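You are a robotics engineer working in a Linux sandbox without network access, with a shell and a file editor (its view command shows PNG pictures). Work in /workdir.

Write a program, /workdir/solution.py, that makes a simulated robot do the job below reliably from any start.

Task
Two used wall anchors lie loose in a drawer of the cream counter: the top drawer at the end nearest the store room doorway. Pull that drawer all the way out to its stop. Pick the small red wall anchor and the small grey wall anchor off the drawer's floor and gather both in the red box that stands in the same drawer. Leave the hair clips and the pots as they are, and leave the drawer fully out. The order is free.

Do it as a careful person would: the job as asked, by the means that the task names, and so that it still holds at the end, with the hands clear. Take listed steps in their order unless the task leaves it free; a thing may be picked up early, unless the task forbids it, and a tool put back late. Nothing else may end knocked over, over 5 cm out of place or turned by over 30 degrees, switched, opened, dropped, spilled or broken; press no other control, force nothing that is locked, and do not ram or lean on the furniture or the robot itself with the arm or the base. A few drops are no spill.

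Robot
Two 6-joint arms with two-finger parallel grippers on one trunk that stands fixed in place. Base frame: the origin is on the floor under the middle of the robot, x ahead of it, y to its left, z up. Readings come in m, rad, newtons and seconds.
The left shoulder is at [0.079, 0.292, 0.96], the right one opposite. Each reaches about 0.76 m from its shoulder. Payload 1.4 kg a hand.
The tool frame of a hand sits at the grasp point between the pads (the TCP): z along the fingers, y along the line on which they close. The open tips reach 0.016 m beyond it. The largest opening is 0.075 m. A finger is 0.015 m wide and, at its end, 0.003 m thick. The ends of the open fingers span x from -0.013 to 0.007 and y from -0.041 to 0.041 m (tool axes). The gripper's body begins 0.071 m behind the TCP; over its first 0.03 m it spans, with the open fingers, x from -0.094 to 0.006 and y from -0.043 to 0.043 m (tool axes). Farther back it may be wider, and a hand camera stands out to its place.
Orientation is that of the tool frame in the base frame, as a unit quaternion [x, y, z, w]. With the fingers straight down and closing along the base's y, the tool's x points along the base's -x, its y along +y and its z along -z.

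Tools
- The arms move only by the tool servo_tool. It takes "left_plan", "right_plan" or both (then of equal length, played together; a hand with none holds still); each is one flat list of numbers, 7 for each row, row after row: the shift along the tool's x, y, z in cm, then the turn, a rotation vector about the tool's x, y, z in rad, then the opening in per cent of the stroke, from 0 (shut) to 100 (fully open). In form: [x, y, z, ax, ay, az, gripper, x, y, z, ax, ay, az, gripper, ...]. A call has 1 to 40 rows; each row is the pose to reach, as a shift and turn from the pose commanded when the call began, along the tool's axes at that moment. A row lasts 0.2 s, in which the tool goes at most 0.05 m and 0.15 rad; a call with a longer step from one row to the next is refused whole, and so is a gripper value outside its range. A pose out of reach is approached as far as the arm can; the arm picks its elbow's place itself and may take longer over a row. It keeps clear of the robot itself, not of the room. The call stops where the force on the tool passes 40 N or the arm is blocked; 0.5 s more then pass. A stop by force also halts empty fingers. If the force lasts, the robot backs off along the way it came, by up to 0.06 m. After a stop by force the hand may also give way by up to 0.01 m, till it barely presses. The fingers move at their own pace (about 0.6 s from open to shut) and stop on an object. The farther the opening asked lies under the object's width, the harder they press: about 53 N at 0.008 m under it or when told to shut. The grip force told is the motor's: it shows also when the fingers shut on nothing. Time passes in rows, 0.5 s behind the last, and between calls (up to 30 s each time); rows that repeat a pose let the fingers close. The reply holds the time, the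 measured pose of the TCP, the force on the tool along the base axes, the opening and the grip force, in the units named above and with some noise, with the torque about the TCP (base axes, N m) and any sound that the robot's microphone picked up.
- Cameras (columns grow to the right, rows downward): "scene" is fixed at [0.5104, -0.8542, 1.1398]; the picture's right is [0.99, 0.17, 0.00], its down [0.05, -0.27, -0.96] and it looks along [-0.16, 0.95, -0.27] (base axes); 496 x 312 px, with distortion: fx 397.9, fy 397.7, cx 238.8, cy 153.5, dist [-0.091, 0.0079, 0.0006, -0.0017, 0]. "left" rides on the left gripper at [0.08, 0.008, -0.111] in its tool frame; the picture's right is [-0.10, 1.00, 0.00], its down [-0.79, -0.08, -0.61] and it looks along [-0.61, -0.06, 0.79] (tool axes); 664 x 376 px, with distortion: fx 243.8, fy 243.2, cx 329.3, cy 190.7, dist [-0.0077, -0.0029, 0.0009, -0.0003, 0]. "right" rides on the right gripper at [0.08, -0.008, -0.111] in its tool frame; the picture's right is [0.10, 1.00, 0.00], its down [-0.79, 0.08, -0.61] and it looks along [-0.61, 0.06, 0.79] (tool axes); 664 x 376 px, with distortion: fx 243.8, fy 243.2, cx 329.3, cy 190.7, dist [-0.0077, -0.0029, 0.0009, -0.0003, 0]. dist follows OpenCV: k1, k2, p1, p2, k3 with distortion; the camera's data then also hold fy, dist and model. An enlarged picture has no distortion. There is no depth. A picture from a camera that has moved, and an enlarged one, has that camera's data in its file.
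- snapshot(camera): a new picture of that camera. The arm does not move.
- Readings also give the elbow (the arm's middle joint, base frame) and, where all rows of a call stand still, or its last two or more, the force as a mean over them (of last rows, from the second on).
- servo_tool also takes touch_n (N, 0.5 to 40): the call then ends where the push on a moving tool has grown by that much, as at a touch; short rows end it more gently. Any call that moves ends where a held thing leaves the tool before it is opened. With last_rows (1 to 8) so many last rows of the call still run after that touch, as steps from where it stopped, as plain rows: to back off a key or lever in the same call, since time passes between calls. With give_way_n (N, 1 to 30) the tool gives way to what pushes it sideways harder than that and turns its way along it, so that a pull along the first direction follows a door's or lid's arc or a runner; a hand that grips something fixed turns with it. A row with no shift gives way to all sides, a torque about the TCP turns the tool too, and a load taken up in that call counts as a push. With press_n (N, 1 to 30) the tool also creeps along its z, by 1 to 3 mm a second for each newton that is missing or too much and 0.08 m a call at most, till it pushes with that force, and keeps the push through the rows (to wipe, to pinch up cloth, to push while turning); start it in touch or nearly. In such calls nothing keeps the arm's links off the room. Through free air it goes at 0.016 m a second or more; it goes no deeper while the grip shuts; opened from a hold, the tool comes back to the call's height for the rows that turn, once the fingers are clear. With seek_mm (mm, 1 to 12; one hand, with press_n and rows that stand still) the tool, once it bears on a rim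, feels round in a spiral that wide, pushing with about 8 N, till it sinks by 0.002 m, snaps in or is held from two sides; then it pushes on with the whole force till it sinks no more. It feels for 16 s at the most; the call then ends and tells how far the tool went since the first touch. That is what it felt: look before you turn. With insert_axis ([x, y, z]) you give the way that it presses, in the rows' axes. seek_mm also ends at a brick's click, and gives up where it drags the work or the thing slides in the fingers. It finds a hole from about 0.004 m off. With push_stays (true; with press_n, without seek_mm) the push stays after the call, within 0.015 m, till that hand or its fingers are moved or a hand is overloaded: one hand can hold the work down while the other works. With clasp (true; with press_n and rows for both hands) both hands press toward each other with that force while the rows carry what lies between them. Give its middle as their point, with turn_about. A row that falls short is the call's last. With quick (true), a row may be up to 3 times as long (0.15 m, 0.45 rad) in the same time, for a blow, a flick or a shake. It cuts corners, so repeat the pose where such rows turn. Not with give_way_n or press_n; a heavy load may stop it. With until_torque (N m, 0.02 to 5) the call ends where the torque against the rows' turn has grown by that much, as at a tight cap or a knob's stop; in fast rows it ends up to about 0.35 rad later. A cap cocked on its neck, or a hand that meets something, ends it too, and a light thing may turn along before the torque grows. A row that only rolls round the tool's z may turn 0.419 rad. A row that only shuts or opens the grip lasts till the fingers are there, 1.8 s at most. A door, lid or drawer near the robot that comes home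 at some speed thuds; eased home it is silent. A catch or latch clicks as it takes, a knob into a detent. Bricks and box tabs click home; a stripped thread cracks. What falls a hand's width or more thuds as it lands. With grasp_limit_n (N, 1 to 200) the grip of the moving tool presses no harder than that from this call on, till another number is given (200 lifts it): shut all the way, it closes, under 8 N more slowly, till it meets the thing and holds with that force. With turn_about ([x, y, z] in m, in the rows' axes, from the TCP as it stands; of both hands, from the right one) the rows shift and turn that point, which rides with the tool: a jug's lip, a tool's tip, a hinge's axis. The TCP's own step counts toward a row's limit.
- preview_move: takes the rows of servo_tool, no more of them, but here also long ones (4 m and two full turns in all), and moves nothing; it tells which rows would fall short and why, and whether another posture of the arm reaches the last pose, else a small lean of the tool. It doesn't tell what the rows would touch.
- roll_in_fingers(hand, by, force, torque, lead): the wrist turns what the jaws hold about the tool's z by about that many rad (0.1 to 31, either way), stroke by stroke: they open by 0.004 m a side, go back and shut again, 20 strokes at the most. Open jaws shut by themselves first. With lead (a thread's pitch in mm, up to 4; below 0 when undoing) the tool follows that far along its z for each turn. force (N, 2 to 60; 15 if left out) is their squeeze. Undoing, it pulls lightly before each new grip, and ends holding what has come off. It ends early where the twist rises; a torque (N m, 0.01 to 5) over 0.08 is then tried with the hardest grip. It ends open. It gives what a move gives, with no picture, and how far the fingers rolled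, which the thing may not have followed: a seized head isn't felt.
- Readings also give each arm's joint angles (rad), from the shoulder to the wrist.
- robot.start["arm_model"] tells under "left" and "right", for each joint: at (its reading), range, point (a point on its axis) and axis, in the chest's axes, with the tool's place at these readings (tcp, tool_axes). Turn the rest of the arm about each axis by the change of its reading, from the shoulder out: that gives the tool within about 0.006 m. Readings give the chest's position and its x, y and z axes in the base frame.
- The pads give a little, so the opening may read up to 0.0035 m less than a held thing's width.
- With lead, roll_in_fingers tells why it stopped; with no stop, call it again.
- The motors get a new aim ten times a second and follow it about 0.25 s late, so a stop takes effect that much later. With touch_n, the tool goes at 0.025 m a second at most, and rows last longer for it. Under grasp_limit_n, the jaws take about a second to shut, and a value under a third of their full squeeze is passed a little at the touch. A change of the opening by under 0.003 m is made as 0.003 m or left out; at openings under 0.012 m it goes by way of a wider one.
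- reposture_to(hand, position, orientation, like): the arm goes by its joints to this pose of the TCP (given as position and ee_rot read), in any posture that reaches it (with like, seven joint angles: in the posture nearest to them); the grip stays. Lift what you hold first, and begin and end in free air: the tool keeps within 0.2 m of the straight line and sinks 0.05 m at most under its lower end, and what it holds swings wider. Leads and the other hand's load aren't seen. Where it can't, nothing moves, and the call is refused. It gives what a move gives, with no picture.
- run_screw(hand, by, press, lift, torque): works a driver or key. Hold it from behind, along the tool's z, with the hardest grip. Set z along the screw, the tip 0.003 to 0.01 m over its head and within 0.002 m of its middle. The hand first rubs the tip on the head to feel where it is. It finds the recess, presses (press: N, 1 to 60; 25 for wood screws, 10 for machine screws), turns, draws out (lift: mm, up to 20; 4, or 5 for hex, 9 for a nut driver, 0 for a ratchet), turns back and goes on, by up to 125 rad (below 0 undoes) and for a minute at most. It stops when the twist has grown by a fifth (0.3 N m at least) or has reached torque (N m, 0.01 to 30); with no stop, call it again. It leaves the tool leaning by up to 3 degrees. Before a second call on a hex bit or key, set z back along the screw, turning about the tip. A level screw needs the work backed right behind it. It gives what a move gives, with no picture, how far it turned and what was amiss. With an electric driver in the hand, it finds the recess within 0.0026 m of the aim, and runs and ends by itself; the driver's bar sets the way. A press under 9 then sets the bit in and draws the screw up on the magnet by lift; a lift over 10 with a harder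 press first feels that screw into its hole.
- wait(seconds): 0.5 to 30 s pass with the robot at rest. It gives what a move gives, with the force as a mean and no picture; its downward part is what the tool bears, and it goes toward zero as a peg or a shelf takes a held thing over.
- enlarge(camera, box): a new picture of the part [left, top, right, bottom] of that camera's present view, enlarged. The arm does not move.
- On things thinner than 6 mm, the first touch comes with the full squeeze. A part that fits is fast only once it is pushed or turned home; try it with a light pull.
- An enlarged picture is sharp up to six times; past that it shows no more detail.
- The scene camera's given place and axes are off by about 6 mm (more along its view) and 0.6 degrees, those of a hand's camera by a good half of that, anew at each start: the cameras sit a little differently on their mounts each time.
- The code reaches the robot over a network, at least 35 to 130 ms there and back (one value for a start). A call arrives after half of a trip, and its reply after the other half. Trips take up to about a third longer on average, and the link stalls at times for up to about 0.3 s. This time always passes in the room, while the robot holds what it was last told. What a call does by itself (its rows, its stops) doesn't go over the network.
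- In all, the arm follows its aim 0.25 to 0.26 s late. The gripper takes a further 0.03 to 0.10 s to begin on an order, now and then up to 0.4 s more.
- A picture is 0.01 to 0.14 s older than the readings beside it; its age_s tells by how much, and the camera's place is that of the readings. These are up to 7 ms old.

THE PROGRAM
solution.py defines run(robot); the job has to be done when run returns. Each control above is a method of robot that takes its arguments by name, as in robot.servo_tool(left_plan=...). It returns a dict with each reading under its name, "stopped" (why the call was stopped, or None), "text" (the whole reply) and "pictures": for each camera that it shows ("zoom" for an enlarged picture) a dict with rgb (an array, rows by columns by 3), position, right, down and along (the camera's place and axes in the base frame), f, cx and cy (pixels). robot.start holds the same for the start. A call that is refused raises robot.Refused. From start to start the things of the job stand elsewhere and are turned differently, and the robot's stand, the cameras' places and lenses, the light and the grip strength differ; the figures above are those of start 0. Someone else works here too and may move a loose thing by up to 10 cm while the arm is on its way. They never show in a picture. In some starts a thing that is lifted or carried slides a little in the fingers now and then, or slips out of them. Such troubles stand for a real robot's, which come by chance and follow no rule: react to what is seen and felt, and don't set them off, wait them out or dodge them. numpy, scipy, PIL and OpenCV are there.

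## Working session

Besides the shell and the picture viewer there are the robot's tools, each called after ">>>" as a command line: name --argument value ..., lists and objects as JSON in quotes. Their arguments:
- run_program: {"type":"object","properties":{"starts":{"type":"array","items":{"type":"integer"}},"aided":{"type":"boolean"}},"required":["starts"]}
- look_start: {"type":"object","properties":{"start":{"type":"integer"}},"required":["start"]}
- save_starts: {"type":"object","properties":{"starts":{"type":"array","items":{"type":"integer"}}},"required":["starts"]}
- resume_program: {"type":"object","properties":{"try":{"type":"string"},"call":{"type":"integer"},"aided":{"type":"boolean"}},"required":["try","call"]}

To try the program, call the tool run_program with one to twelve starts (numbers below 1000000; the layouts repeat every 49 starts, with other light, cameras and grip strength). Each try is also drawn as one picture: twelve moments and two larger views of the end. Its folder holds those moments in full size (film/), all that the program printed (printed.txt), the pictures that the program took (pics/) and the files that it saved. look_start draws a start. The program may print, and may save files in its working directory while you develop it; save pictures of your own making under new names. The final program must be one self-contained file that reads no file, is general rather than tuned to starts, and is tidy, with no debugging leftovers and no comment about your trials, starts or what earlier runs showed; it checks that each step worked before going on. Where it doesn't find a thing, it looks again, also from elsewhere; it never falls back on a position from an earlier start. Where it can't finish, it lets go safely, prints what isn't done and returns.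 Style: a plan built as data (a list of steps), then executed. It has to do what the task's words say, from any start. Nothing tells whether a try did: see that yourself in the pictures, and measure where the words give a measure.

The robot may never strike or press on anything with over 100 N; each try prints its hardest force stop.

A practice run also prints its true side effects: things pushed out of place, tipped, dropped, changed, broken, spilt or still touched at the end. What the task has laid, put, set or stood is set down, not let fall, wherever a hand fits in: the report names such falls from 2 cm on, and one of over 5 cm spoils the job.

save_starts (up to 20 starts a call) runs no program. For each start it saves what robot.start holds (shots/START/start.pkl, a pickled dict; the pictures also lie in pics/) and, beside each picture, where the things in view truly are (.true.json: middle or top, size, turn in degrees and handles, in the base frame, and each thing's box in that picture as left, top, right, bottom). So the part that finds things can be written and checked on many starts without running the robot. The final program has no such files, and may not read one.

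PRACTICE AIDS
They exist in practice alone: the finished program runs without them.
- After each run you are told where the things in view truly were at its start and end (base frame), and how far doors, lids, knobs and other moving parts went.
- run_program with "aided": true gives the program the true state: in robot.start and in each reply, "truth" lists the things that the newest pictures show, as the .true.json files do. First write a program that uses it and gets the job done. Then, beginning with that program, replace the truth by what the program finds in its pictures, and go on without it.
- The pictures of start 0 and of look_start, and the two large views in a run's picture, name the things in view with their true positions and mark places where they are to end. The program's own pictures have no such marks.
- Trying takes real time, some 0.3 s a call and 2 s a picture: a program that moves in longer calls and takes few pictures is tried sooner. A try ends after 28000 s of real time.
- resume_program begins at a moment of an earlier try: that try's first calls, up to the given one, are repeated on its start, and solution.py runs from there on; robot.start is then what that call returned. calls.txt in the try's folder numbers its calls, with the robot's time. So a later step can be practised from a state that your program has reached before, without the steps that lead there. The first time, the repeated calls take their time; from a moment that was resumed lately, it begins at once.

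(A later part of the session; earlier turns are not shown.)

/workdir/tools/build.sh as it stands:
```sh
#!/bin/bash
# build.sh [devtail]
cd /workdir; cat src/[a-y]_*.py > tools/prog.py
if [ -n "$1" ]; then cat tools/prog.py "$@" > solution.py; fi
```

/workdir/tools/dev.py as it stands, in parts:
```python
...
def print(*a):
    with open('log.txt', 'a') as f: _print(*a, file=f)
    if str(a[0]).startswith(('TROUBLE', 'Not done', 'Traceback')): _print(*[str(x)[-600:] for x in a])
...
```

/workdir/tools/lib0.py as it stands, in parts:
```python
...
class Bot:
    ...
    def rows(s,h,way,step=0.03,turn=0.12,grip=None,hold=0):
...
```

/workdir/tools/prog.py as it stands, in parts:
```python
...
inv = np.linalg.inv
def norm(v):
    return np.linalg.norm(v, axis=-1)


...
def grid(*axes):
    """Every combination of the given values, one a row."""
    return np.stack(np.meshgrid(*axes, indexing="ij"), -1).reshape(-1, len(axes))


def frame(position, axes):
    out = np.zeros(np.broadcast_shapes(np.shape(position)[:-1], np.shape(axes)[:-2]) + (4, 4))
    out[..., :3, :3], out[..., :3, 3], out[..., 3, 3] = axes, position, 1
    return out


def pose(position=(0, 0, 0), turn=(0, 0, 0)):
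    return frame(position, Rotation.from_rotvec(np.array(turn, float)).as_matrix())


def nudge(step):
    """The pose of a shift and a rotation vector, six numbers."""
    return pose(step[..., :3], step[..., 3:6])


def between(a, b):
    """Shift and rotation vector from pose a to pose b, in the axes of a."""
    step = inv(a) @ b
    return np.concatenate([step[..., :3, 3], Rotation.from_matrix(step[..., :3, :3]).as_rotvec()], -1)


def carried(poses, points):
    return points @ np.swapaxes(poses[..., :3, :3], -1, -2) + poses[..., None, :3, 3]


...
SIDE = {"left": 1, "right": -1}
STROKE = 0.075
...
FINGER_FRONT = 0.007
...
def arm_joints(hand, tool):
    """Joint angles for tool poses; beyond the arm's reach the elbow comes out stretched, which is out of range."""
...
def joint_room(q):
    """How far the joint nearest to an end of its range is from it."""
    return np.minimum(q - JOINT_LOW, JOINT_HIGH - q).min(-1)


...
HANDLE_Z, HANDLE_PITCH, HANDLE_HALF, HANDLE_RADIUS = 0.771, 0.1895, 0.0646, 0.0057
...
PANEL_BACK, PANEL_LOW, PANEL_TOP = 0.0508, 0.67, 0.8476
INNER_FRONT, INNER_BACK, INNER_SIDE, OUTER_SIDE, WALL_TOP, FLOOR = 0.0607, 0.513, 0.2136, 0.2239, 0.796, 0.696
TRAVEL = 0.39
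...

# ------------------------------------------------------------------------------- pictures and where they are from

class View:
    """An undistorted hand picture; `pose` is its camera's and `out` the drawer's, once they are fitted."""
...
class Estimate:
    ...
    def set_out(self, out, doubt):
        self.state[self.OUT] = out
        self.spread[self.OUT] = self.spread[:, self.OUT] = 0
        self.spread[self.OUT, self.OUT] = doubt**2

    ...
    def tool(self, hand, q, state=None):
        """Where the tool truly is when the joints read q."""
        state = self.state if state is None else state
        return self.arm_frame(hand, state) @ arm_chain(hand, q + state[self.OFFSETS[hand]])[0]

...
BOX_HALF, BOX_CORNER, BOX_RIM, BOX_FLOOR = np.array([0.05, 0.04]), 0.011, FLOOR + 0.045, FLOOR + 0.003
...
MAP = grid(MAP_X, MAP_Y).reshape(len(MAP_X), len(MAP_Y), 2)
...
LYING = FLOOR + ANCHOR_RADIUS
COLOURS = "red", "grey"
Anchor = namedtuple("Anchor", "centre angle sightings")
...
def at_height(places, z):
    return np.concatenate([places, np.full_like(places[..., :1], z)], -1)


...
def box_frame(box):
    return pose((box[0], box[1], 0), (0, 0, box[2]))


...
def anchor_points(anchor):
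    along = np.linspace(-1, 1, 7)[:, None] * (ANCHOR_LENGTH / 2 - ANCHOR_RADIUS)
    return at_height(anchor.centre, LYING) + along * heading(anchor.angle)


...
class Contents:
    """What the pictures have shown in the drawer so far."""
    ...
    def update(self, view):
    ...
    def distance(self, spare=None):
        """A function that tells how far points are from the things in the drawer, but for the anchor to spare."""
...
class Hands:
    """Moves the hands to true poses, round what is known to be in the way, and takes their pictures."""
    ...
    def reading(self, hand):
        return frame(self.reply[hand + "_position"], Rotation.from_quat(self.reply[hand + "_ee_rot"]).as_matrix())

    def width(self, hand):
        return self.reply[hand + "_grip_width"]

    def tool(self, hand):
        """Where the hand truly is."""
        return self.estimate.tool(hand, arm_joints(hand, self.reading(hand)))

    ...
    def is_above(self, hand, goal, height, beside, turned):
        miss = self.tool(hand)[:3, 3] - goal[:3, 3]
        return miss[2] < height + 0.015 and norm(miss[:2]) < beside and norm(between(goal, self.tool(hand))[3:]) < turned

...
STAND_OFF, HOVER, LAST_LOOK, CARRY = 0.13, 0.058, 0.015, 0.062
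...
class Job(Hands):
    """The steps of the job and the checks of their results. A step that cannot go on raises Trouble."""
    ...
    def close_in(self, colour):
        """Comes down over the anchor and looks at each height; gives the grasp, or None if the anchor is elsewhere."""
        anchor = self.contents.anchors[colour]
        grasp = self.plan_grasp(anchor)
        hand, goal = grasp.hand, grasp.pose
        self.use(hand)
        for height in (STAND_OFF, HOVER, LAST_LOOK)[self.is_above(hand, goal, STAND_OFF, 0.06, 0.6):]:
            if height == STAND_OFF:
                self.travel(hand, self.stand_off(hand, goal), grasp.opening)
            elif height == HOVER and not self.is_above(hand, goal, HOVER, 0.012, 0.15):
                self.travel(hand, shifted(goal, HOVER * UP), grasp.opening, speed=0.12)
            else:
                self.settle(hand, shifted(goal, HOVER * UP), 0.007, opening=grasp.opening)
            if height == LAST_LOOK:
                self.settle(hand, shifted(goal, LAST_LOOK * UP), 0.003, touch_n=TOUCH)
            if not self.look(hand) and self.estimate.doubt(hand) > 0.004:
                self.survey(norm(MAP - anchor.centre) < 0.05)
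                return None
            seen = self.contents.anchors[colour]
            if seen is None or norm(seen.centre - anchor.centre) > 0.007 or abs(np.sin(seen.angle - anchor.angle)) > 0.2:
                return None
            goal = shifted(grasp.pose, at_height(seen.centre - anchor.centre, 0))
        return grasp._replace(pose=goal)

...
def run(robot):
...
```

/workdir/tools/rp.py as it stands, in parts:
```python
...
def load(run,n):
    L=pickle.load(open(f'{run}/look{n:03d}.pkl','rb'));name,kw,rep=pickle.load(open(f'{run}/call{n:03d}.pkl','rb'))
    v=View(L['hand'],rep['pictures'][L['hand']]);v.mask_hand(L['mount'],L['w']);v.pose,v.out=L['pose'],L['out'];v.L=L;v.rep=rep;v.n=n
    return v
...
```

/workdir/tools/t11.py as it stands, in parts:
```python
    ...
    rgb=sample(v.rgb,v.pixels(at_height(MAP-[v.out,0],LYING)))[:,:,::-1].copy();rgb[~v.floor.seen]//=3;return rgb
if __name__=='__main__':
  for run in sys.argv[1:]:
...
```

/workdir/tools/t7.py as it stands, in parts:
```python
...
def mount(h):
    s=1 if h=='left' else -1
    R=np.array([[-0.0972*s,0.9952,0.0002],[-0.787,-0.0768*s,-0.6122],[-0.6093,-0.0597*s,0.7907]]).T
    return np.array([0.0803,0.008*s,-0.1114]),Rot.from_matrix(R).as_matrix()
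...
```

```bash
cd /workdir && python3 - <<'EOF'
p='/workdir/src/e_task.py'; s=open(p).read()
s=s.replace('''        for height in (STAND_OFF, HOVER, LAST_LOOK)[self.is_above(hand, goal, STAND_OFF, 0.06, 0.6):]:
''','''        near = self.is_above(hand, goal, STAND_OFF, 0.06, 0.6)
        for height in (HOVER, LAST_LOOK) if near else (STAND_OFF, HOVER, LAST_LOOK):
''')
open(p,'w').write(s)
EOF
cat > tools/mock.py <<'EOF'
"""kinematic mock with true perception: tests the logic and the planners"""
import sys;sys.path.insert(0,'tools')
import prog
from prog import *
import pickle,time,traceback
np.set_printoptions(precision=1,suppress=True,linewidth=220)
ST=pickle.load(open('shots/0/start.pkl','rb'))
class Robot:
    class Refused(Exception): pass
    def __init__(s,seed,wild=False,slip=0):
        r=s.r=np.random.default_rng(seed);s.slip=slip
        s.stand=np.array([r.choice([.545,.595,.645]),r.choice([0,.05,.1]),0]);s.C=inv(pose((*s.stand[:2],0),(0,0,s.stand[2])))
        s.cmd={h:frame(ST[h+'_position'],Rotation.from_quat(ST[h+'_ee_rot']).as_matrix()) for h in SIDE};s.read=dict(s.cmd)
        s.w={h:STROKE for h in SIDE};s.out=0;s.held={};s.n=0;s.worst=1
        s.pots=[np.array([.405,-.01]),np.array([.405,-.11])]
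        s.box=np.array([r.uniform(.126,.165),r.uniform(-.145,-.11),r.uniform(0,np.pi)])
        y0=r.uniform(-.01,.05);s.clips=grid(np.arange(.09,.275,.03),[y0,y0+.076])
        s.clutter=((np.abs(MAP[:,:,None]-s.clips)<[.007,.029]).all(-1)).any(-1)
        s.anch={}
        for c in COLOURS:
            while True:
                a=Anchor(r.uniform([.08,-.21],[.37,.21]) if wild else r.uniform([.23,-.2],[.36,0]),r.uniform(0,np.pi),2);P=anchor_points(a)
                C=Contents();C.box,C.pots,C.clutter=s.box,s.pots,s.clutter
                if C.distance()(P).min()>0.006 and np.abs(P[:,1]).max()<INNER_SIDE-0.005 and P[:,0].min()>INNER_FRONT+.005 and norm(a.centre-s.box[:2])>.05 and all(norm(P[:,None]-anchor_points(o)).min()>0.012 for o in s.anch.values()): break
            s.anch[c]=a
    def reply(s,stop=None):
        o={'stopped':stop}
        for h in SIDE: o.update({h+'_position':s.read[h][:3,3],h+'_ee_rot':Rotation.from_matrix(s.read[h][:3,:3]).as_quat(),h+'_grip_width':s.w[h]})
        return o
    def wait(s,**k): return s.reply()
    def servo_tool(s,**k):
        s.n+=1;h='left' if 'left_plan' in k else 'right';rows=np.reshape(k[h+'_plan'],(-1,7));base=s.cmd[h];prev=np.zeros(6)
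        assert len(rows)<=40 and 0<=rows[:,6].min() and rows[:,6].max()<=100
        for row in rows:
            st=row[:6]/[100,100,100,1,1,1];d=between(nudge(prev),nudge(st));prev=st
            assert norm(d[:3])<=0.05 and norm(d[3:])<=0.15,d
            s.cmd[h]=base@nudge(st);T=s.C@s.cmd[h];op=row[6]/100*STROKE
            assert joint_room(arm_joints(h,s.cmd[h]))>-0.01 or T[0,3]<-0.3,('out of reach',T[:3,3])
            p=T[:3,3]+[s.out,0,0]
            if op>0: 
                if s.held.get(h) in COLOURS: s.drop(h,T)
                s.held.pop(h,None);s.w[h]=op
            elif h not in s.held:
                if s.w[h]>0.015:
                    if norm(p-[0,0,HANDLE_Z])<0.01: s.held[h]='handle';s.w[h]=.0098
                    for c,a in s.anch.items():
                        if norm(carried(T,np.array([[0,0,.012]]))[0]+[s.out,0,0]-at_height(a.centre,LYING))<0.02:
                            s.held[h]=c;s.loc=carried(inv(T),anchor_points(a)-[s.out,0,0]);s.w[h]=.0074 if s.w[h]<.04 else .037
                    if s.held.get(h) in COLOURS: del s.anch[s.held[h]]
                if h not in s.held: s.w[h]=0
            if s.held.get(h)=='handle': s.out=-T[0,3]
            elif T[2,3]<0.83 and T[2,3]>0.81 and -0.1<p[0]<PANEL_BACK+FINGER_FRONT and s.w[h]==0:
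                s.out=min(TRAVEL,PANEL_BACK+FINGER_FRONT-T[0,3]);T[0,3]=PANEL_BACK+FINGER_FRONT-s.out
            s.read[h]=inv(s.C)@T
            if s.held.get(h) in COLOURS and s.r.random()<s.slip:
                s.drop(h,T);s.held.pop(h);s.w[h]=0;print('  slip');return s.reply('held thing left')
        return s.reply()
    def drop(s,h,T):
        P=carried(T,s.loc)+[s.out,0,0];d=P[-1]-P[0];s.anch[s.held[h]]=Anchor(P.mean(0)[:2],np.arctan2(d[1],d[0]),2)
    def inbox(s,a): return (np.abs(carried(inv(box_frame(s.box)),at_height(a.centre,0)[None])[0,:2])<BOX_HALF).all()
def look(j,hand):
    R=j.robot;e=j.estimate;e.located=True;e.state[:3]=R.stand;e.set_out(R.out,.001)
    v=View(hand,ST['pictures'][hand]);e.mount[hand]=inv(frame(ST[hand+'_position'],Rotation.from_quat(ST[hand+'_ee_rot']).as_matrix()))@v.told
    v.pose=j.tool(hand)@e.mount[hand];j.last_view[hand]=v;c=j.contents
    if R.out>0.3:
        c.box,c.pots=R.box,R.pots;c.clutter=R.clutter.copy();c.anchors=dict.fromkeys(COLOURS);c.unseen[:]=False
        for k,a in R.anch.items():
            if not R.inbox(a): c.anchors[k]=a;c.clutter|=norm(MAP[:,:,None]-anchor_points(a)[:,:2]).min(-1)<.005
    return True
Hands.look=look
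og=Job.plan_grasp
def pg(j,a):
    t=time.time();g=og(j,a);print('  grasp',a.centre*1000,'%.0f'%np.degrees(a.angle),g.hand,j.note[:3],j.note[3]*1000,g.opening,'cost %.2f %.1fs'%(g.cost,time.time()-t));return g
Job.plan_grasp=pg
if __name__=='__main__':
    for seed in range(int(sys.argv[1]),int(sys.argv[2])):
        R=Robot(seed,'wild' in sys.argv,0.02 if 'slip' in sys.argv else 0);t=time.time();A=dict(R.anch)
        try: run(R)
        except Exception: traceback.print_exc()
        ok=all(R.inbox(a) for a in R.anch.values()) and len(R.anch)==2 and R.out==TRAVEL
        print(seed,'OK' if ok else 'FAIL',R.stand,'calls',R.n,'%.0fs'%(time.time()-t),'' if ok else [(a.centre*1000,round(np.degrees(a.angle))) for a in A.values()],flush=True)
EOF
tools/build.sh tools/dev.py; (timeout 500 python3 tools/mock.py 0 8 > /tmp/m1.txt 2>&1 &) ; timeout 500 python3 tools/mock.py 100 106 slip > /tmp/m2.txt 2>&1; sleep 20; cat /tmp/m1.txt /tmp/m2.txt
```

```text
  grasp [348.7 -78.7] 131 left [180.  35.   4.] 5.0 0.028 cost 1.08 2.5s
  grasp [300.7 -13. ] 147 left [180.  20.   0.] 0.0 0.028 cost 0.29 3.0s
0 OK [0.6 0.1 0. ] calls 43 36s 
  grasp [285.  -34.5] 74 left [180.  10.   0.] -5.0 0.028 cost 0.46 2.5s
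  grasp [ 301.4 -194.5] 136 right [-10. -10.   8.] 5.0 0.028 cost 1.64 8.5s
1 OK [0.6 0.1 0. ] calls 46 62s 
  grasp [ 324.7 -162.4] 10 right [-10.  25.  -4.] 0.0 0.028 cost 0.94 2.5s
  grasp [265.7 -68.5] 101 right [180.  10.   0.] 0.0 0.028 cost 0.19 2.3s
2 OK [0.6 0.  0. ] calls 46 28s 
  grasp [ 286.3 -104.2] 29 right [ 0. 15.  0.] 0.0 0.028 cost 0.46 2.8s
  grasp [ 325.5 -177.3] 70 right [ 10.   5. -12.] 0.0 0.028 cost 1.85 3.4s
3 OK [0.6 0.  0. ] calls 46 45s 
  grasp [278.9 -39.6] 31 left [ 0. 15.  0.] 0.0 0.028 cost 0.23 2.8s
  grasp [343.3 -91.2] 162 left [180.  35.   0.] 0.0 0.028 cost 0.78 2.7s
4 OK [0.6 0.1 0. ] calls 43 33s 
  grasp [ 279.8 -118.3] 8 left [ 0. 20. -4.] 0.0 0.028 cost 0.40 2.5s
  grasp [346.7 -31.2] 71 left [180.   5.  16.] 0.0 0.028 cost 1.49 2.2s
5 OK [0.6 0.1 0. ] calls 43 40s 
  grasp [312.3 -65.1] 59 left [ 0. 10. -8.] 0.0 0.028 cost 0.53 2.5s
  grasp [ 318.4 -175.4] 9 left [-10.  30. -12.] 0.0 0.028 cost 1.58 5.4s
6 OK [0.6 0.1 0. ] calls 45 54s 
  grasp [ 343.6 -198.9] 148 right [-20. -20.   0.] 10.0 0.02 cost 3.63 14.9s
  grasp [ 333.6 -106.4] 55 right [-10.  20. -12.] 0.0 0.028 cost 1.25 2.9s
7 OK [0.6 0.1 0. ] calls 44 64s 
  grasp [307.5 -41.9] 164 left [180.  20.   0.] 0.0 0.028 cost 0.31 2.7s
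  slip
TROUBLE put the red anchor in the box - the anchor is not in sight
TROUBLE put the red anchor in the box - the anchor is not in sight
TROUBLE put the red anchor in the box - the anchor is not in sight
  grasp [ 319.5 -162. ] 177 right [180.  25.  -4.] 0.0 0.028 cost 0.74 2.6s
TROUBLE put the red anchor in the box - the anchor is not in sight
TROUBLE put the red anchor in the box - the anchor is not in sight
TROUBLE put the red anchor in the box - the anchor is not in sight
TROUBLE put the red anchor in the box - the anchor is not in sight
Not done: put the red anchor in the box (the anchor is not in sight)
100 OK [0.6 0.1 0. ] calls 52 74s 
  grasp [350.  -26.1] 66 left [180. -10.   8.] -5.0 0.028 cost 1.06 4.9s
  grasp [ 356.5 -155.1] 145 left [180.  40.   4.] 0.0 0.028 cost 1.18 3.2s
101 OK [0.5 0.1 0. ] calls 45 64s 
  grasp [290.3 -21.7] 102 left [180.  15.   0.] 0.0 0.028 cost 0.27 2.6s
  grasp [ 359.1 -151.5] 20 right [-10.  35.  -4.] -5.0 0.028 cost 1.51 4.7s
102 OK [0.6 0.  0. ] calls 46 53s 
  grasp [ 243.5 -142.2] 119 right [0. 5. 0.] 0.0 0.028 cost 0.42 2.8s
  slip
TROUBLE put the red anchor in the box - the right hand was stopped: held thing left
TROUBLE put the red anchor in the box - the anchor is not in sight
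TROUBLE put the red anchor in the box - the anchor is not in sight
TROUBLE put the red anchor in the box - the anchor is not in sight
  grasp [ 321.2 -112.3] 87 right [190.  15.   8.] 0.0 0.028 cost 0.76 2.6s
  slip
TROUBLE put the grey anchor in the box - the right hand was stopped: held thing left
  grasp [ 222.4 -112.7] 154 right [180.   0.   0.] 0.0 0.028 cost 0.46 3.2s
  slip
TROUBLE put the grey anchor in the box - the anchor is not in the fingers
  grasp [ 222.4 -112.7] 154 right [180.   0.   0.] 0.0 0.028 cost 0.64 3.8s
TROUBLE put the red anchor in the box - the anchor is not in sight
TROUBLE put the red anchor in the box - the anchor is not in sight
TROUBLE put the red anchor in the box - the anchor is not in sight
TROUBLE put the red anchor in the box - the anchor is not in sight
Not done: put the red anchor in the box (the anchor is not in sight)
103 OK [0.6 0.  0. ] calls 69 124s 
  grasp [328. -53.] 74 left [-10.  15. -12.] 10.0 0.028 cost 2.02 4.2s
  grasp [300.  -48.8] 149 left [180.  20.   0.] 0.0 0.028 cost 0.31 2.5s
104 OK [0.6 0.1 0. ] calls 43 37s 
  grasp [256.8 -23.3] 97 left [180.   0.   0.] -5.0 0.028 cost 0.64 2.6s
  grasp [ 309.6 -142.9] 100 left [180.  25.   0.] 0.0 0.028 cost 0.42 2.0s
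  slip
TROUBLE put the grey anchor in the box - the anchor is not in sight
TROUBLE put the grey anchor in the box - the anchor is not in sight
TROUBLE put the grey anchor in the box - the anchor is not in sight
TROUBLE put the grey anchor in the box - the anchor is not in sight
TROUBLE put the grey anchor in the box - the anchor is not in sight
TROUBLE put the grey anchor in the box - the anchor is not in sight
TROUBLE put the grey anchor in the box - the anchor is not in sight
Not done: put the grey anchor in the box (the anchor is not in sight)
105 OK [0.5 0.1 0. ] calls 52 80s 
```

>>> run_program --starts '[15,2,3,5,6,7]' --aided true

```text
start 15: the program ran to its end; ended at 278 s after 102 calls; force stops 0; side effects: none; picture: runs/010_start15/film.png
truly, at the start (base frame, m): grooming counter far right top drawer middle [0.859, 0.0, 0.729], slid to 0.0 (shut 0.0, open 0.39)
truly, at the end (base frame, m): grooming counter far right top drawer middle [0.47, 0.0, 0.729], slid to 0.3888 (shut 0.0, open 0.39); spent battery box middle [0.387, -0.127, 0.719], turned -162.0 degrees; wall anchor middle [0.4, -0.141, 0.703], turned -86.0 degrees
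truly, parts that move: grooming counter far right top drawer slides from 0 (shut) to 390 (open) mm: 0 at the start, 0 to 390 on the way, 388.8 at the end; grooming counter far right second drawer slides from 0 (shut) to 390 (open) mm: 0 at the start, 0 to 0 on the way, 0 at the end; pink toothbrush button slides from 0 (shut) to 3 (open) mm: -0 at the start, -0 to -0 on the way, -0 at the end; blue toothbrush button slides from 0 (shut) to 3 (open) mm: -0 at the start, -0 to -0 on the way, -0 at the end

start 2: the program ran to its end; ended at 309 s after 116 calls; force stops 0; side effects: none; picture: runs/010_start2/film.png
truly, at the start (base frame, m): grooming counter far right top drawer middle [0.759, 0.0, 0.729], slid to 0.0 (shut 0.0, open 0.39); hair brush middle [0.66, 0.212, 0.895], turned -88.0 degrees; electric toothbrush middle [0.74, -0.1, 0.988], turned -90.0 degrees
truly, at the end (base frame, m): grooming counter far right top drawer middle [0.37, 0.0, 0.729], slid to 0.3894 (shut 0.0, open 0.39); wall anchor middle [0.301, -0.157, 0.703], turned -113.0 degrees; spent battery box middle [0.282, -0.143, 0.719], turned -37.0 degrees; wall anchor middle [0.276, -0.157, 0.703], turned 81.0 degrees
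truly, parts that move: grooming counter far right top drawer slides from 0 (shut) to 390 (open) mm: 0 at the start, 0 to 390 on the way, 389.4 at the end; grooming counter far right second drawer slides from 0 (shut) to 390 (open) mm: 0 at the start, 0 to 0 on the way, 0 at the end; pink toothbrush button slides from 0 (shut) to 3 (open) mm: -0 at the start, -0 to -0 on the way, -0 at the end; blue toothbrush button slides from 0 (shut) to 3 (open) mm: -0 at the start, -0 to -0 on the way, -0 at the end
TROUBLE put the red anchor in the box - something holds up the left hand
TROUBLE put the red anchor in the box - something holds up the left hand
TROUBLE put the red anchor in the box - the anchor is not in sight

start 3: the program ran to its end; ended at 203 s after 80 calls; force stops 0; side effects: none; picture: runs/010_start3/film.png
truly, at the start (base frame, m): grooming counter far right top drawer middle [0.859, 0.05, 0.729], slid to 0.0 (shut 0.0, open 0.39); hair brush middle [0.76, 0.262, 0.895], turned -88.0 degrees
truly, at the end (base frame, m): grooming counter far right top drawer middle [0.47, 0.05, 0.729], slid to 0.3897 (shut 0.0, open 0.39); wall anchor middle [0.409, -0.098, 0.703], turned -98.0 degrees; spent battery box middle [0.41, -0.089, 0.719], turned 77.0 degrees; wall anchor middle [0.43, -0.074, 0.703], turned -73.0 degrees
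truly, parts that move: grooming counter far right top drawer slides from 0 (shut) to 390 (open) mm: 0 at the start, 0 to 390 on the way, 389.7 at the end; grooming counter far right second drawer slides from 0 (shut) to 390 (open) mm: 0 at the start, 0 to 0 on the way, 0 at the end; pink toothbrush button slides from 0 (shut) to 3 (open) mm: -0 at the start, -0 to -0 on the way, -0 at the end; blue toothbrush button slides from 0 (shut) to 3 (open) mm: -0 at the start, -0 to -0 on the way, -0 at the end

start 5: the program ran to its end; ended at 193 s after 74 calls; force stops 0; side effects: none; picture: runs/010_start5/film.png
truly, at the start (base frame, m): grooming counter far right top drawer middle [0.759, 0.05, 0.729], slid to 0.0 (shut 0.0, open 0.39); hair brush middle [0.66, 0.262, 0.895], turned -88.0 degrees; electric toothbrush middle [0.74, -0.05, 0.988], turned -90.0 degrees
truly, at the end (base frame, m): grooming counter far right top drawer middle [0.37, 0.05, 0.729], slid to 0.3888 (shut 0.0, open 0.39); wall anchor middle [0.353, 0.021, 0.703], turned -117.0 degrees; spent battery box middle [0.36, 0.036, 0.719], turned 63.0 degrees; wall anchor middle [0.37, 0.058, 0.703], turned 125.0 degrees; hair clip middle [0.326, 0.213, 0.699], turned -90.0 degrees; hair clip middle [0.357, 0.215, 0.699], turned -91.0 degrees; hair clip middle [0.326, 0.138, 0.699], turned -87.0 degrees
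truly, parts that move: grooming counter far right top drawer slides from 0 (shut) to 390 (open) mm: 0 at the start, 0 to 390 on the way, 388.8 at the end; grooming counter far right second drawer slides from 0 (shut) to 390 (open) mm: 0 at the start, 0 to 0 on the way, 0 at the end

start 6: the program ran to its end; ended at 188 s after 74 calls; force stops 0; side effects: none; picture: runs/010_start6/film.png
truly, at the start (base frame, m): grooming counter far right top drawer middle [0.809, 0.05, 0.729], slid to 0.0 (shut 0.0, open 0.39); hair brush middle [0.71, 0.262, 0.895], turned -88.0 degrees
truly, at the end (base frame, m): grooming counter far right top drawer middle [0.42, 0.05, 0.729], slid to 0.3897 (shut 0.0, open 0.39); wall anchor middle [0.342, -0.073, 0.703], turned 109.0 degrees; spent battery box middle [0.332, -0.063, 0.719], turned -58.0 degrees; wall anchor middle [0.31, -0.062, 0.703], turned -120.0 degrees; hair clip middle [0.295, 0.174, 0.699], turned -90.0 degrees; hair clip middle [0.326, 0.176, 0.699], turned -91.0 degrees; hair clip middle [0.355, 0.176, 0.699], turned -91.0 degrees; hair clip middle [0.385, 0.175, 0.699], turned -90.0 degrees
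truly, parts that move: grooming counter far right top drawer slides from 0 (shut) to 390 (open) mm: 0 at the start, 0 to 390 on the way, 389.7 at the end; grooming counter far right second drawer slides from 0 (shut) to 390 (open) mm: 0 at the start, 0 to 0 on the way, 0 at the end; pink toothbrush button slides from 0 (shut) to 3 (open) mm: -0 at the start, -0 to -0 on the way, -0 at the end; blue toothbrush button slides from 0 (shut) to 3 (open) mm: -0 at the start, -0 to -0 on the way, -0 at the end

start 7: the program ran to its end; ended at 836 s after 176 calls; force stops 0; side effects: none; picture: runs/010_start7/film.png
truly, at the start (base frame, m): grooming counter far right top drawer middle [0.809, 0.05, 0.729], slid to 0.0 (shut 0.0, open 0.39); hair brush middle [0.71, 0.262, 0.895], turned -88.0 degrees
truly, at the end (base frame, m): grooming counter far right top drawer middle [0.423, 0.05, 0.729], slid to 0.3866 (shut 0.0, open 0.39); wall anchor middle [0.335, -0.088, 0.703], turned 94.0 degrees; spent battery box middle [0.331, -0.078, 0.719], turned 105.0 degrees; wall anchor middle [0.479, -0.157, 0.7], turned -178.0 degrees
truly, parts that move: grooming counter far right top drawer slides from 0 (shut) to 390 (open) mm: 0 at the start, 0 to 390 on the way, 386.6 at the end; grooming counter far right second drawer slides from 0 (shut) to 390 (open) mm: 0 at the start, 0 to 0 on the way, 0 at the end; pink toothbrush button slides from 0 (shut) to 3 (open) mm: -0 at the start, -0 to -0 on the way, -0 at the end
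solution.py:690: RuntimeWarning: invalid value encountered in divide
  sums = cv2.filter2D(np.dstack([self.tones[..., :2] * seen, seen]), -1, ring / ring.sum(),
TROUBLE put the grey anchor in the box - there is no room to reach into the box
TROUBLE put the grey anchor in the box - there is no room to reach into the box
TROUBLE put the grey anchor in the box - there is no room to reach into the box
TROUBLE put the grey anchor in the box - there is no room to reach into the box
TROUBLE put the grey anchor in the box - something holds up the left hand
TROUBLE put the grey anchor in the box - the fingers missed the anchor
TROUBLE put the grey anchor in the box - there is no room to take the anchor
TROUBLE put the grey anchor in the box - there is no room to take the anchor
Not done: put the grey anchor in the box (there is no room to take the anchor)
```

```bash
cd /workdir && sed -n '/survey/,$p' runs/010_start2/log.txt | sed 's/ pots \[[^]]*\]//; s/<gather//; s/<line_up<pinch//; s/ legs/ L/' | cut -c1-235 | head -64
```

```text
#51 t116 l travel<survey<search L1 at [168.7  -1.7 915.8] lag [-1.3 -1.7 -4.2] 0.8d F [ 2.  -2.6 -0.4] w 7.3  
#52 LOOK l True 267/281 chi7 step [-0.4  1.3 -2.2] [ 0.2 -0.2 -0.3] out 389.4 box(121 -146 y143) grey(276 -178 y149 n4) TRUE out 389.8 w(168 -4 904 y25) s(127 -143 719 y143) w(275 -177 700 y149) 3.0s
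#53 t123 l travel<survey<search L1 at [238.6  58.1 922. ] lag [-1.4 -1.9  2. ] 0.3d F [-5.3  4.  -1. ] w 7.3  
#54 LOOK l True 217/236 chi5 step [ 0.5 -1.2 -0.5] [-0.4  0.2 -0.3] out 389.5 box(126 -146 y143) grey(276 -178 y150 n5) TRUE out 389.8 w(238 59 909 y130) s(127 -143 719 y143) w(275 -177 700 y149) 2.8s
#55 t130 l travel<park<survey<search L1 at [  56.7  424.2 1030.6] lag [0.5 0.6 0.6] 0.8d F [2.1 0.8 2.5] w 7.3  
#56 t134 r travel<survey<search L1 at [ 100.3 -118.2  921.9] lag [0.3 1.8 1.9] 0.5d F [ 0.8 -1.4  2.2] w 0.0  
#57 LOOK r True 232/252 chi1 step [ 0.2 -3.1 -2.4] [ 0.1 -0.1 -0.2] out 389.5 box(126 -145 y142) grey(276 -177 y150 n6) TRUE out 389.8 w(57 421 1016 y19) s(127 -143 719 y143) w(275 -177 700 y149) 3.2s
#58 t142 r travel<survey<search L1 at [ 170.6 -179.5  919.1] lag [ 0.6  0.5 -0.9] 0.6d F [ 3.1  1.7 -0.1] w 0.0  
#59 LOOK r True 171/207 chi5 step [-2.3  1.7  2.5] [ 0.1  0.  -0.4] out 389.5 box(126 -145 y143) grey(276 -179 y150 n7) TRUE out 389.8 w(57 421 1016 y19) s(127 -143 719 y143) w(275 -177 700 y149) 2.8s
TROUBLE put the red anchor in the box - the anchor is not in sight
#61 t155 l travel<recover L1 at [ 278.8 -107.5  780.1] lag [0.8 0.4 4.7] 0.6d F [-5.5  5.6  1.7] w 7.3  
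#62 t156 l settle<lay<recover L1 at [ 280.  -109.3  776. ] lag [ 2.  -1.5  8.6] 0.9d F [-3.8  2.8  1.5] w 7.3  
#63 t156 l settle<lay<recover L1 at [ 276.2 -105.6  761.2] lag [0.3 0.7 2.3] 0.6d F [ 1.3 -1.2  0.6] w 7.3  
#64 t158 l settle<lay<recover L1 at [ 279.  -108.6  769.7] lag [ 1.3 -0.   4.6] 0.6d F [-7.3  8.6  0.3] w 7.3  
#65 t160 l settle<lay<recover L1 at [ 279.9 -109.3  732.4] lag [ 1.9 -1.5  7. ] 0.6d F [-2.4  2.4  1.8] w 7.3  
#66 t161 l settle<lay<recover L1 at [ 276.8 -106.4  721.7] lag [ 0.7 -0.1  3.3] 0.5d F [ 1.9 -1.5 -0.2] w 7.3  
#67 t162 l touch_down<lay<recover L1 at [ 278.  -107.5  716. ] lag [0.7 0.2 6.8] 0.6d F [-6.   6.4  2.5] w 7.3  
#68 t163 l grip<lay<recover L1 at [ 278.6 -107.8  715.7] lag [ 1.3 -0.1  6.6] 0.5d F [-5.4  5.9  1.2] w 18.4  
#69 t165 l back_off<lay<recover L1 at [ 277.  -104.8  777.1] lag [ -1.6   3.  -10.6] 0.9d F [ 1.  -0.7 -1.8] w 18.4  
#70 t171 r travel<park<survey<search L1 at [  45.1 -418.3 1027.7] lag [-0.8  0.4 -2.3] 1.0d F [ 1.   1.1 -1.8] w 0.0  
#71 t174 l travel<survey<search L1 at [170.1 117.  917.6] lag [ 0.1 -3.  -2.4] 0.6d F [-0.5  0.1 -0.9] w 0.0  
#72 LOOK l True 229/266 chi4 step [ 2.1 -0.2 -0.5] [-0.1 -0.3  0.1] out 389.5 box(126 -146 y143) red(280 -107 y92 n1) grey(276 -178 y148 n8) TRUE out 389.8 w(280 -105 700 y91) s(127 -143 719 y143) w(275 -177 700 y149) 2.6s
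#73 t180 l travel<survey L1 at [237.6 -58.2 922.4] lag [-2.4  1.8  2.4] 0.5d F [-3.9  5.5 -2. ] w 0.0  
#74 LOOK l True 166/176 chi3 step [ 0.4 -1.3 -2.2] [ 0.5 -0.   0.2] out 389.5 box(126 -146 y143) red(277 -106 y92 n2) grey(273 -177 y149 n9) TRUE out 389.8 w(280 -105 700 y91) s(127 -143 719 y143) w(275 -177 700 y149) 2.9s
  GRASP right yaw,lean,roll [0. 5. 0.] off 0.0 open 0.028 cost 0.42 z 712.5 2.0s
#75 t189 l travel<park<close_in L1 at [  57.1  423.  1029.7] lag [ 1.3  1.6 -0.3] 0.5d F [2.6 0.7 2.5] w 0.0  
#76 t195 r travel<close_in L2 at [ 274.7 -107.9  845.3] lag [-2.7 -0.8  2.8] 0.3d F [-8.2 -4.1 -0.7] w 28.1  
#77 LOOK r True 104/173 chi5 step [ 0.9 -0.3  3. ] [-0.4 -0.2 -0.3] out 389.5 box(126 -144 y143) red(281 -104 y91 n3) grey(273 -177 y149 n9) TRUE out 389.8 w(280 -105 700 y91) s(127 -143 719 y143) w(275 -177 700 y149) 3.0s
#78 t200 r travel<close_in L1 at [ 281.5 -103.2  776.3] lag [0.8 2.  5.7] 0.9d F [0.1 0.6 1.5] w 28.1  
#79 LOOK r True 58/82 chi3 step [ 0.2 -0.7  1.5] [-0.1 -0.1 -0.1] out 389.5 box(125 -145 y143) red(279 -105 y91 n4) grey(273 -177 y149 n9) TRUE out 389.8 w(280 -105 700 y91) s(127 -143 719 y143) w(275 -177 700 y149) 2.6s
#80 t203 r settle<close_in L1 at [ 279.4 -104.1  773.9] lag [0.1 1.6 3.3] 0.4d F [-0.1  0.1  0.7] w 28.1  
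#81 t206 r settle<close_in L1 at [ 280.6 -103.4  733. ] lag [1.3 2.3 5.4] 0.7d F [-3.2 -2.   2.5] w 28.1  
#82 t207 r settle<close_in L1 at [ 279.4 -105.1  727.9] lag [1.3 2.9 5.8] 0.8d F [0.9 0.5 2.7] w 28.1  
#83 LOOK r True 36/44 chi2 step [-1.2 -0.   0.2] [-0.1 -0.3 -0. ] out 389.5 box(125 -145 y143) red(281 -103 y91 n5) grey(273 -177 y149 n9) TRUE out 389.8 w(280 -105 700 y91) s(127 -143 719 y143) w(275 -177 700 y149) 2.2s
#84 t211 r touch_down<pinch L1 at [ 279.9 -105.2  713.5] lag [ 0.1  1.9 11.8] 0.4d F [-3.3 -2.3  6. ] w 27.9  
#85 t212 r pinch L1 at [ 280.8 -105.   713.3] lag [ 1.   2.1 11.6] 0.4d F [-4.7 -1.3  6.8] w 7.5  
  RELEASE [-22.   0.] [ 60.  10. -10.] z 719.8 8.4s
#86 t222 r settle<carry_to_box L1 at [ 277.5 -106.5  773. ] lag [-3.7 -2.3 -7.6] 0.8d F [ 2.6  1.3 -2.7] w 7.5  
#87 t225 r travel<carry_to_box L1 at [ 138.9 -161.2  780.3] lag [-0.8 -1.3 -1.6] 0.9d F [ 3.6  1.4 -1.1] w 7.5  
#88 LOOK r True 183/208 chi3 step [ 0.5 -3.6 -3.1] [ 0.4 -0.1  0.3] out 389.5 box(126 -146 y142) grey(273 -177 y149 n9) TRUE out 389.5 w(140 -162 766 y67) s(126 -143 719 y143) w(275 -177 700 y149) 2.7s
#89 t229 r settle<lay L1 at [ 142.1 -161.   776.5] lag [1.5 0.3 2.7] 0.4d F [ 0.  -0.8  1.1] w 7.5  
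#90 t232 r settle<lay L1 at [ 142.3 -160.   734.5] lag [1.7 1.4 2.7] 0.3d F [ 0.5 -0.3  2.1] w 7.5  
#91 t233 r touch_down<lay L1 at [ 140.3 -162.2  719. ] lag [1.3 0.5 2.9] 0.2d F [-0.8 -1.3  2.9] w 7.5  
#92 t234 r grip<lay L1 at [ 141.7 -162.8  719.3] lag [ 2.8 -0.1  3.1] 0.6d F [-1.2 -0.2  1.7] w 18.4  
#93 t236 r back_off<lay L1 at [ 140.  -165.3  788.7] lag [-1.7 -2.5 -2.6] 0.4d F [ 0.6 -0.2 -2.1] w 18.4  
#94 LOOK r True 194/234 chi0 step [-0.4  0.1  0.1] [-0.   0.1 -0. ] out 389.5 box(126 -146 y143) grey(273 -177 y149 n9) TRUE out 389.5 w(145 -157 703 y67) s(126 -143 719 y143) w(275 -177 700 y149) 2.6s
  GRASP right yaw,lean,roll [-10. -10.   8.] off 0.0 open 0.028 cost 1.08 z 714.6 3.1s
#95 t245 r travel<close_in L1 at [ 270.7 -172.5  846.8] lag [-2.2  1.3  2.2] 0.3d F [-4.3 -2.4  0.5] w 28.5  
#96 LOOK r True 112/133 chi4 step [-0.8  2.3 -3.6] [ 0.  -0.8 -0.5] out 389.5 box(126 -146 y143) grey(279 -177 y149 n10) TRUE out 389.5 w(145 -157 703 y67) s(126 -143 719 y143) w(275 -177 700 y149) 2.4s
#97 t250 r travel<close_in L1 at [ 279.5 -171.   776.6] lag [1.1 3.1 4. ] 0.6d F [-0.6  0.2  1.2] w 28.5  
#98 LOOK r True 113/123 chi0 step [ 0.3 -0.5  0.2] [-0.1  0.  -0.1] out 389.5 box(126 -146 y143) grey(278 -176 y149 n11) TRUE out 389.5 w(145 -157 703 y67) s(126 -143 719 y143) w(275 -177 700 y149) 2.2s
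#99 t253 r settle<close_in L1 at [ 279.  -170.7  776.3] lag [1.8 2.3 3.7] 0.6d F [-0.9 -0.8  2. ] w 28.5  
#100 t256 r settle<close_in L1 at [ 278.9 -170.9  733.9] lag [1.6 2.1 4.3] 0.6d F [-0.3  0.9  1.9] w 28.5  
#101 t256 r settle<close_in L1 at [ 278.  -171.8  729.9] lag [2.3 3.3 4.6] 0.6d F [-0.2  0.4  1.5] w 28.5  
#102 LOOK r True 109/114 chi5 step [ 0.8 -2.1  2.8] [-0.4  0.1  0. ] out 389.4 box(126 -146 y143) grey(276 -176 y148 n12) TRUE out 389.5 w(145 -157 703 y67) s(126 -143 719 y143) w(275 -177 700 y149) 2.0s
#103 t260 r touch_down<pinch L1 at [ 275.7 -173.4  716.3] lag [ 2.8  3.2 11.3] 0.7d F [-2.4 -0.8  5.8] w 28.3  
#104 t261 r pinch L1 at [ 278.7 -171.8  715.4] lag [ 5.8  4.8 11.7] 1.6d F [-1.   0.9  6.4] w 7.3  
  RELEASE [ 0. 14.] [75.  0.  0.] z 723.1 15.8s
#105 t279 r settle<carry_to_box L1 at [ 271.3 -176.1  776.2] lag [-3.9 -2.7 -6.4] 0.8d F [ 0.9  1.  -2.5] w 7.3  
#106 t282 r travel<carry_to_box L1 at [ 117.1 -160.7  783.2] lag [-0.1 -1.8 -1.9] 0.8d F [ 2.7  1.9 -2.2] w 7.3  
#107 LOOK r True 128/190 chi21 step [ 3.9 -1.4 -1.1] [ 0.8 -0.9 -0.1] out 389.5 box(126 -146 y142) TRUE out 389.4 w(145 -157 703 y67) s(126 -143 719 y143) w(116 -163 768 y82) 2.6s
#108 t286 r settle<lay L1 at [ 116.9 -159.   779. ] lag [-0.3 -0.1  1.9] 0.2d F [-2.9 -2.7  2.4] w 7.3  
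#109 t288 r settle<lay L1 at [ 119.1 -157.4  737.7] lag [1.8 1.4 2.6] 0.4d F [-0.3  0.8  1.5] w 7.3  
#110 t290 r touch_down<lay L1 at [ 117.6 -158.3  722.1] lag [2.1 2.  2.6] 0.4d F [ 0.3 -0.3  1.8] w 7.3  
```

```bash
cd /workdir && cat > tools/lg.sh <<'EOF'
#!/bin/bash
# lg.sh run from to
awk -v a=$2 -v b=$3 '/^#/{n=substr($1,2)+0} n>=a&&n<=b' runs/$1/log.txt | sed 's/ pots \[[^]]*\]//; s/<gather//; s/<line_up<pinch//; s/ legs/ L/; s/  */ /g; s/\[ /[/g' | cut -c1-${4:-215}
EOF
chmod +x tools/lg.sh; tools/lg.sh 010_start2 30 50; echo; tools/lg.sh 010_start7 44 72
```

```text
#30 t75 l settle<close_in L1 at [275.8 -104.1 762.9] lag [-2. 3.2 -8.5] 1.1d F [3.7 -4.2 -1. ] w 28.1 
#31 t76 l settle<close_in L1 at [281.6 -110.9 782.3] lag [1.8 -0.4 2.4] 0.8d F [-3.7 3.4 0. ] w 28.1 
#32 t77 l settle<close_in L1 at [273.1 -102.1 757.9] lag [-2.8 4.9 -11.1] 1.5d F [3.2 -3.7 -1.4] w 28.1 
#33 t78 l settle<close_in L1 at [282.4 -112.4 787.8] lag [1.8 -0.2 5.2] 1.0d F [-6. 6.3 -0.4] w 28.1 
TROUBLE put the red anchor in the box - something holds up the left hand
 GRASP left yaw,lean,roll [180. 20. 0.] off 0.0 open 0.028 cost 0.17 z 713.4 1.6s
#34 t81 l travel<close_in L1 at [277.7 -106.5 770.3] lag [-0.7 0.8 -1.1] 0.6d F [1.3 -1.2 0. ] w 28.1 
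#35 LOOK l True 112/140 chi4 step [-1.2 0.8 0.4] [0.1 0.3 -0.1] out 388.7 box(120 -147 y141) red(278 -112 y91 n5) grey(274 -178 y152 n3) TRUE out 390.0 w(283 -109 700 y90) s(127 -143 719 y143) w(275 -177 700 y149) 2
#36 t85 l settle<close_in L1 at [277.5 -106.8 770.7] lag [-0.8 0.5 -0.8] 0.8d F [2.3 -2.1 -0.4] w 28.1 
#37 t87 l settle<close_in L1 at [279.2 -108.7 736.4] lag [0.9 -1.4 8. ] 0.5d F [-2.4 2.4 1.6] w 28.1 
#38 t88 l settle<close_in L1 at [278.2 -107.4 726.2] lag [0.7 -1.5 5.7] 0.5d F [-5.8 6.5 2.6] w 28.1 
#39 LOOK l True 49/82 chi1 step [-0.4 0.6 0.3] [-0. -0. 0.2] out 388.7 box(121 -146 y143) red(277 -113 y90 n6) grey(274 -178 y152 n3) TRUE out 390.0 w(283 -109 700 y90) s(127 -143 719 y143) w(275 -177 700 y149) 1.9s
#40 t92 l touch_down<pinch L1 at [279. -109.3 712.5] lag [2.5 -2.9 9.8] 0.8d F [-1.3 0.3 2.7] w 28.1 
#41 t93 l pinch L1 at [277.6 -109.4 712.3] lag [1.1 -3. 9.6] 0.5d F [-2.7 2.5 3.4] w 7.3 
 RELEASE [-11. 0.] [-135. 30. -10.] z 720.0 3.2s
#42 t98 l settle<carry_to_box L1 at [274.1 -104.1 768.5] lag [-3.1 3.8 -13. ] 1.4d F [0.1 0.6 -2.6] w 7.3 
#43 t99 l settle<carry_to_box L1 at [281.6 -113.2 801.6] lag [1.3 -1.6 7.2] 1.0d F [-5.2 6.6 -0.2] w 7.3 
#44 t100 l settle<carry_to_box L1 at [271.6 -101.9 760.6] lag [-4.3 4.3 -13.6] 2.0d F [6.2 -7.5 -1.3] w 7.3 
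#45 t102 l settle<carry_to_box L1 at [283.3 -115.1 803.2] lag [1.8 -2.9 8.2] 1.3d F [-6. 7. -0.2] w 7.3 
TROUBLE put the red anchor in the box - something holds up the left hand
#46 t103 l travel<recover L1 at [273.6 -104.1 763.2] lag [-3.6 3.8 -12.3] 1.7d F [5.6 -7.1 -1.4] w 7.3 
#47 t104 l settle<lay<recover L1 at [274.2 -104.9 757.8] lag [-3. 2.9 -9.7] 1.4d F [6. -6.6 -1. ] w 7.3 
#48 t105 l settle<lay<recover L1 at [282.7 -115.2 785. ] lag [2.5 -4.5 7.9] 1.4d F [3.2 -3.8 1.5] w 7.3 
#49 t106 l settle<lay<recover L1 at [269.9 -100. 748.1] lag [-4.7 3.3 -11.3] 1.7d F [6. -6.9 -2.1] w 7.3 
#50 t108 l settle<lay<recover L1 at [282. -112.3 781. ] lag [0. -1.2 2.3] 0.4d F [-5.3 4.6 -0.2] w 7.3 

#44 t103 l settle<lay L1 at [124.4 -136.1 732.7] lag [2.8 -2.1 6.8] 0.7d F [1. 0.6 0.8] w 7.5 
#45 t104 l touch_down<lay L1 at [123.4 -135.8 719.6] lag [2.7 -2.6 7. ] 0.7d F [0.3 -0.8 1.4] w 7.5 
#46 t106 l grip<lay L1 at [122.9 -135.1 718.3] lag [2.2 -1.9 5.7] 0.7d F [0.4 0. 1.8] w 18.4 
#47 t107 l back_off<lay L1 at [121.6 -131.7 781.8] lag [-1.3 3.5 -8.5] 0.9d F [-0.1 -1.1 -2.3] w 18.4 
#48 LOOK l True 126/160 chi4 step [-0.4 -0.5 1.5] [-0.2 0.2 -0.1] out 388.4 box(120 -129 y106) grey(267 -200 y5 n5) TRUE out 389.7 w(127 -138 703 y94) s(123 -128 719 y105) w(267 -197 700 y5) 2.2s
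 GRASP left yaw,lean,roll [90. 45. -4.] off 0.0 open 0.056 cost 4.12 z 713.8 33.1s
#49 t139 l travel<close_in L1 at [269. -186.6 849.6] lag [1.5 0.1 5.9] 0.8d F [5.2 -5.3 1.8] w 56.4 
#50 LOOK l True 129/146 chi9 step [1.3 3.8 -1.6] [0.5 0.7 0.6] out 388.5 box(120 -129 y106) grey(267 -200 y5 n5) TRUE out 389.7 s(123 -128 719 y105) 2.2s
#51 t144 l travel<close_in L2 at [269.8 -185.8 778.3] lag [2.2 0.8 6.6] 0.6d F [-4.2 4.5 1. ] w 56.4 
#52 LOOK l True 123/156 chi11 step [-4.5 -0.1 -1. ] [0.3 -0.2 -0.2] out 388.8 box(120 -129 y106) grey(262 -198 y7 n6) TRUE out 389.7 s(123 -128 719 y105) w(267 -197 700 y5) 2.3s
#53 t148 l settle<close_in L1 at [263.8 -182.9 770.7] lag [1.2 2.1 -1.1] 0.2d F [5.6 -3.3 0.3] w 56.4 
#54 t150 l settle<close_in L1 at [264.5 -184.7 734.9] lag [1.9 0.2 6.1] 0.3d F [-3.3 2.5 0.8] w 56.4 
#55 t152 l settle<close_in L1 at [264.7 -186.3 731.6] lag [4.1 -1.2 9. ] 0.7d F [0.4 1. 1.9] w 56.4 
#56 t152 l settle<close_in L1 at [261.2 -183.4 724.3] lag [2.7 0.3 4.5] 0.4d F [2.3 -0.4 0. ] w 56.4 
#57 t154 l settle<close_in L1 at [260.8 -183.5 724.6] lag [1. 1.7 0.3] 0.2d F [-3.2 1.4 1.3] w 56.4 
#58 LOOK l True 64/78 chi2 step [-0.1 -0.1 -1.3] [-0. -0.2 -0.1] out 388.8 grey(262 -198 y7 n6) TRUE out 389.7 s(123 -128 719 y105) w(267 -197 700 y5) 1.7s
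#59 t162 l travel<survey<search L1 at [171.7 118. 918. ] lag [1.7 -2. -2. ] 0.6d F [3.2 -2.6 0.2] w 0.0 
#60 LOOK l True 201/229 chi8 step [0.1 0.3 -0.4] [-0.5 -0.9 -0.5] out 389.0 box(122 -130 y105) grey(268 -200 y3 n7) TRUE out 389.7 w(127 -138 703 y94) s(123 -128 719 y105) w(267 -197 700 y5) 2.9s
 GRASP right yaw,lean,roll [-90. -5. 4.] off 0.0 open 0.056 cost 4.49 z 714.4 28.3s
#61 t195 l travel<park<close_in L1 at [-13.4 452.7 1025.8] lag [-0.5 -0.9 -4.2] 0.7d F [3.4 1.8 2.2] w 0.0 
#62 t201 r travel<close_in L2 at [266.7 -197.2 847.1] lag [-2.3 1.5 2.7] 0.4d F [-6.5 -2.2 0.7] w 56.1 
#63 LOOK r True 182/222 chi10 step [7.9 -3.5 2.5] [-0.1 -0.7 -0.2] out 389.3 box(121 -130 y100) grey(268 -200 y3 n7) TRUE out 389.7 w(127 -138 703 y94) s(123 -128 719 y105) w(267 -197 700 y5) 2.8s
#64 t207 r travel<close_in L2 at [268.5 -196.1 775.9] lag [-0.8 2.5 3.4] 0.8d F [-7.4 -3.4 0.7] w 56.1 
#65 LOOK r True 151/171 chi0 step [0.1 0.2 0.5] [0. 0.1 0.1] out 389.3 box(121 -130 y100) grey(268 -200 y3 n7) TRUE out 389.7 w(127 -138 703 y94) s(123 -128 719 y105) w(267 -197 700 y5) 2.5s
#66 t211 r settle<close_in L1 at [269. -196.8 775.9] lag [-0.3 1.9 3.5] 0.5d F [-2.3 -0.2 0.9] w 56.1 
#67 t213 r settle<close_in L1 at [270.8 -195.6 735.8] lag [1.5 3. 6.4] 0.8d F [-1.1 -0.9 1.4] w 56.1 
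#68 t214 r settle<close_in L1 at [268.7 -198.7 729. ] lag [0.9 3. 6. ] 0.6d F [-0.6 0.9 1.2] w 56.1 
#69 LOOK r True 91/106 chi2 step [-0.3 -0.3 0.1] [-0. 0.3 0.3] out 389.3 box(121 -130 y100) grey(268 -200 y3 n7) TRUE out 389.7 w(127 -138 703 y94) s(123 -128 719 y105) w(267 -197 700 y5) 2.1s
#70 t218 r touch_down<pinch L1 at [267.6 -200.2 713.5] lag [-0.8 1.5 10.1] 0.3d F [-6.2 -2.7 3.9] w 55.8 
#71 t220 r pinch L1 at [269.5 -199.9 713.3] lag [1. 1.8 10.5] 0.3d F [1.4 1.9 2.4] w 37.1 
TROUBLE put the grey anchor in the box - there is no room to reach into the box
#72 t248 r touch_down<lay<recover L1 at [270. -200.1 713.2] lag [1.6 0.3 10.3] 0.4d F [-1.4 0.5 3.1] w 37.1 
```

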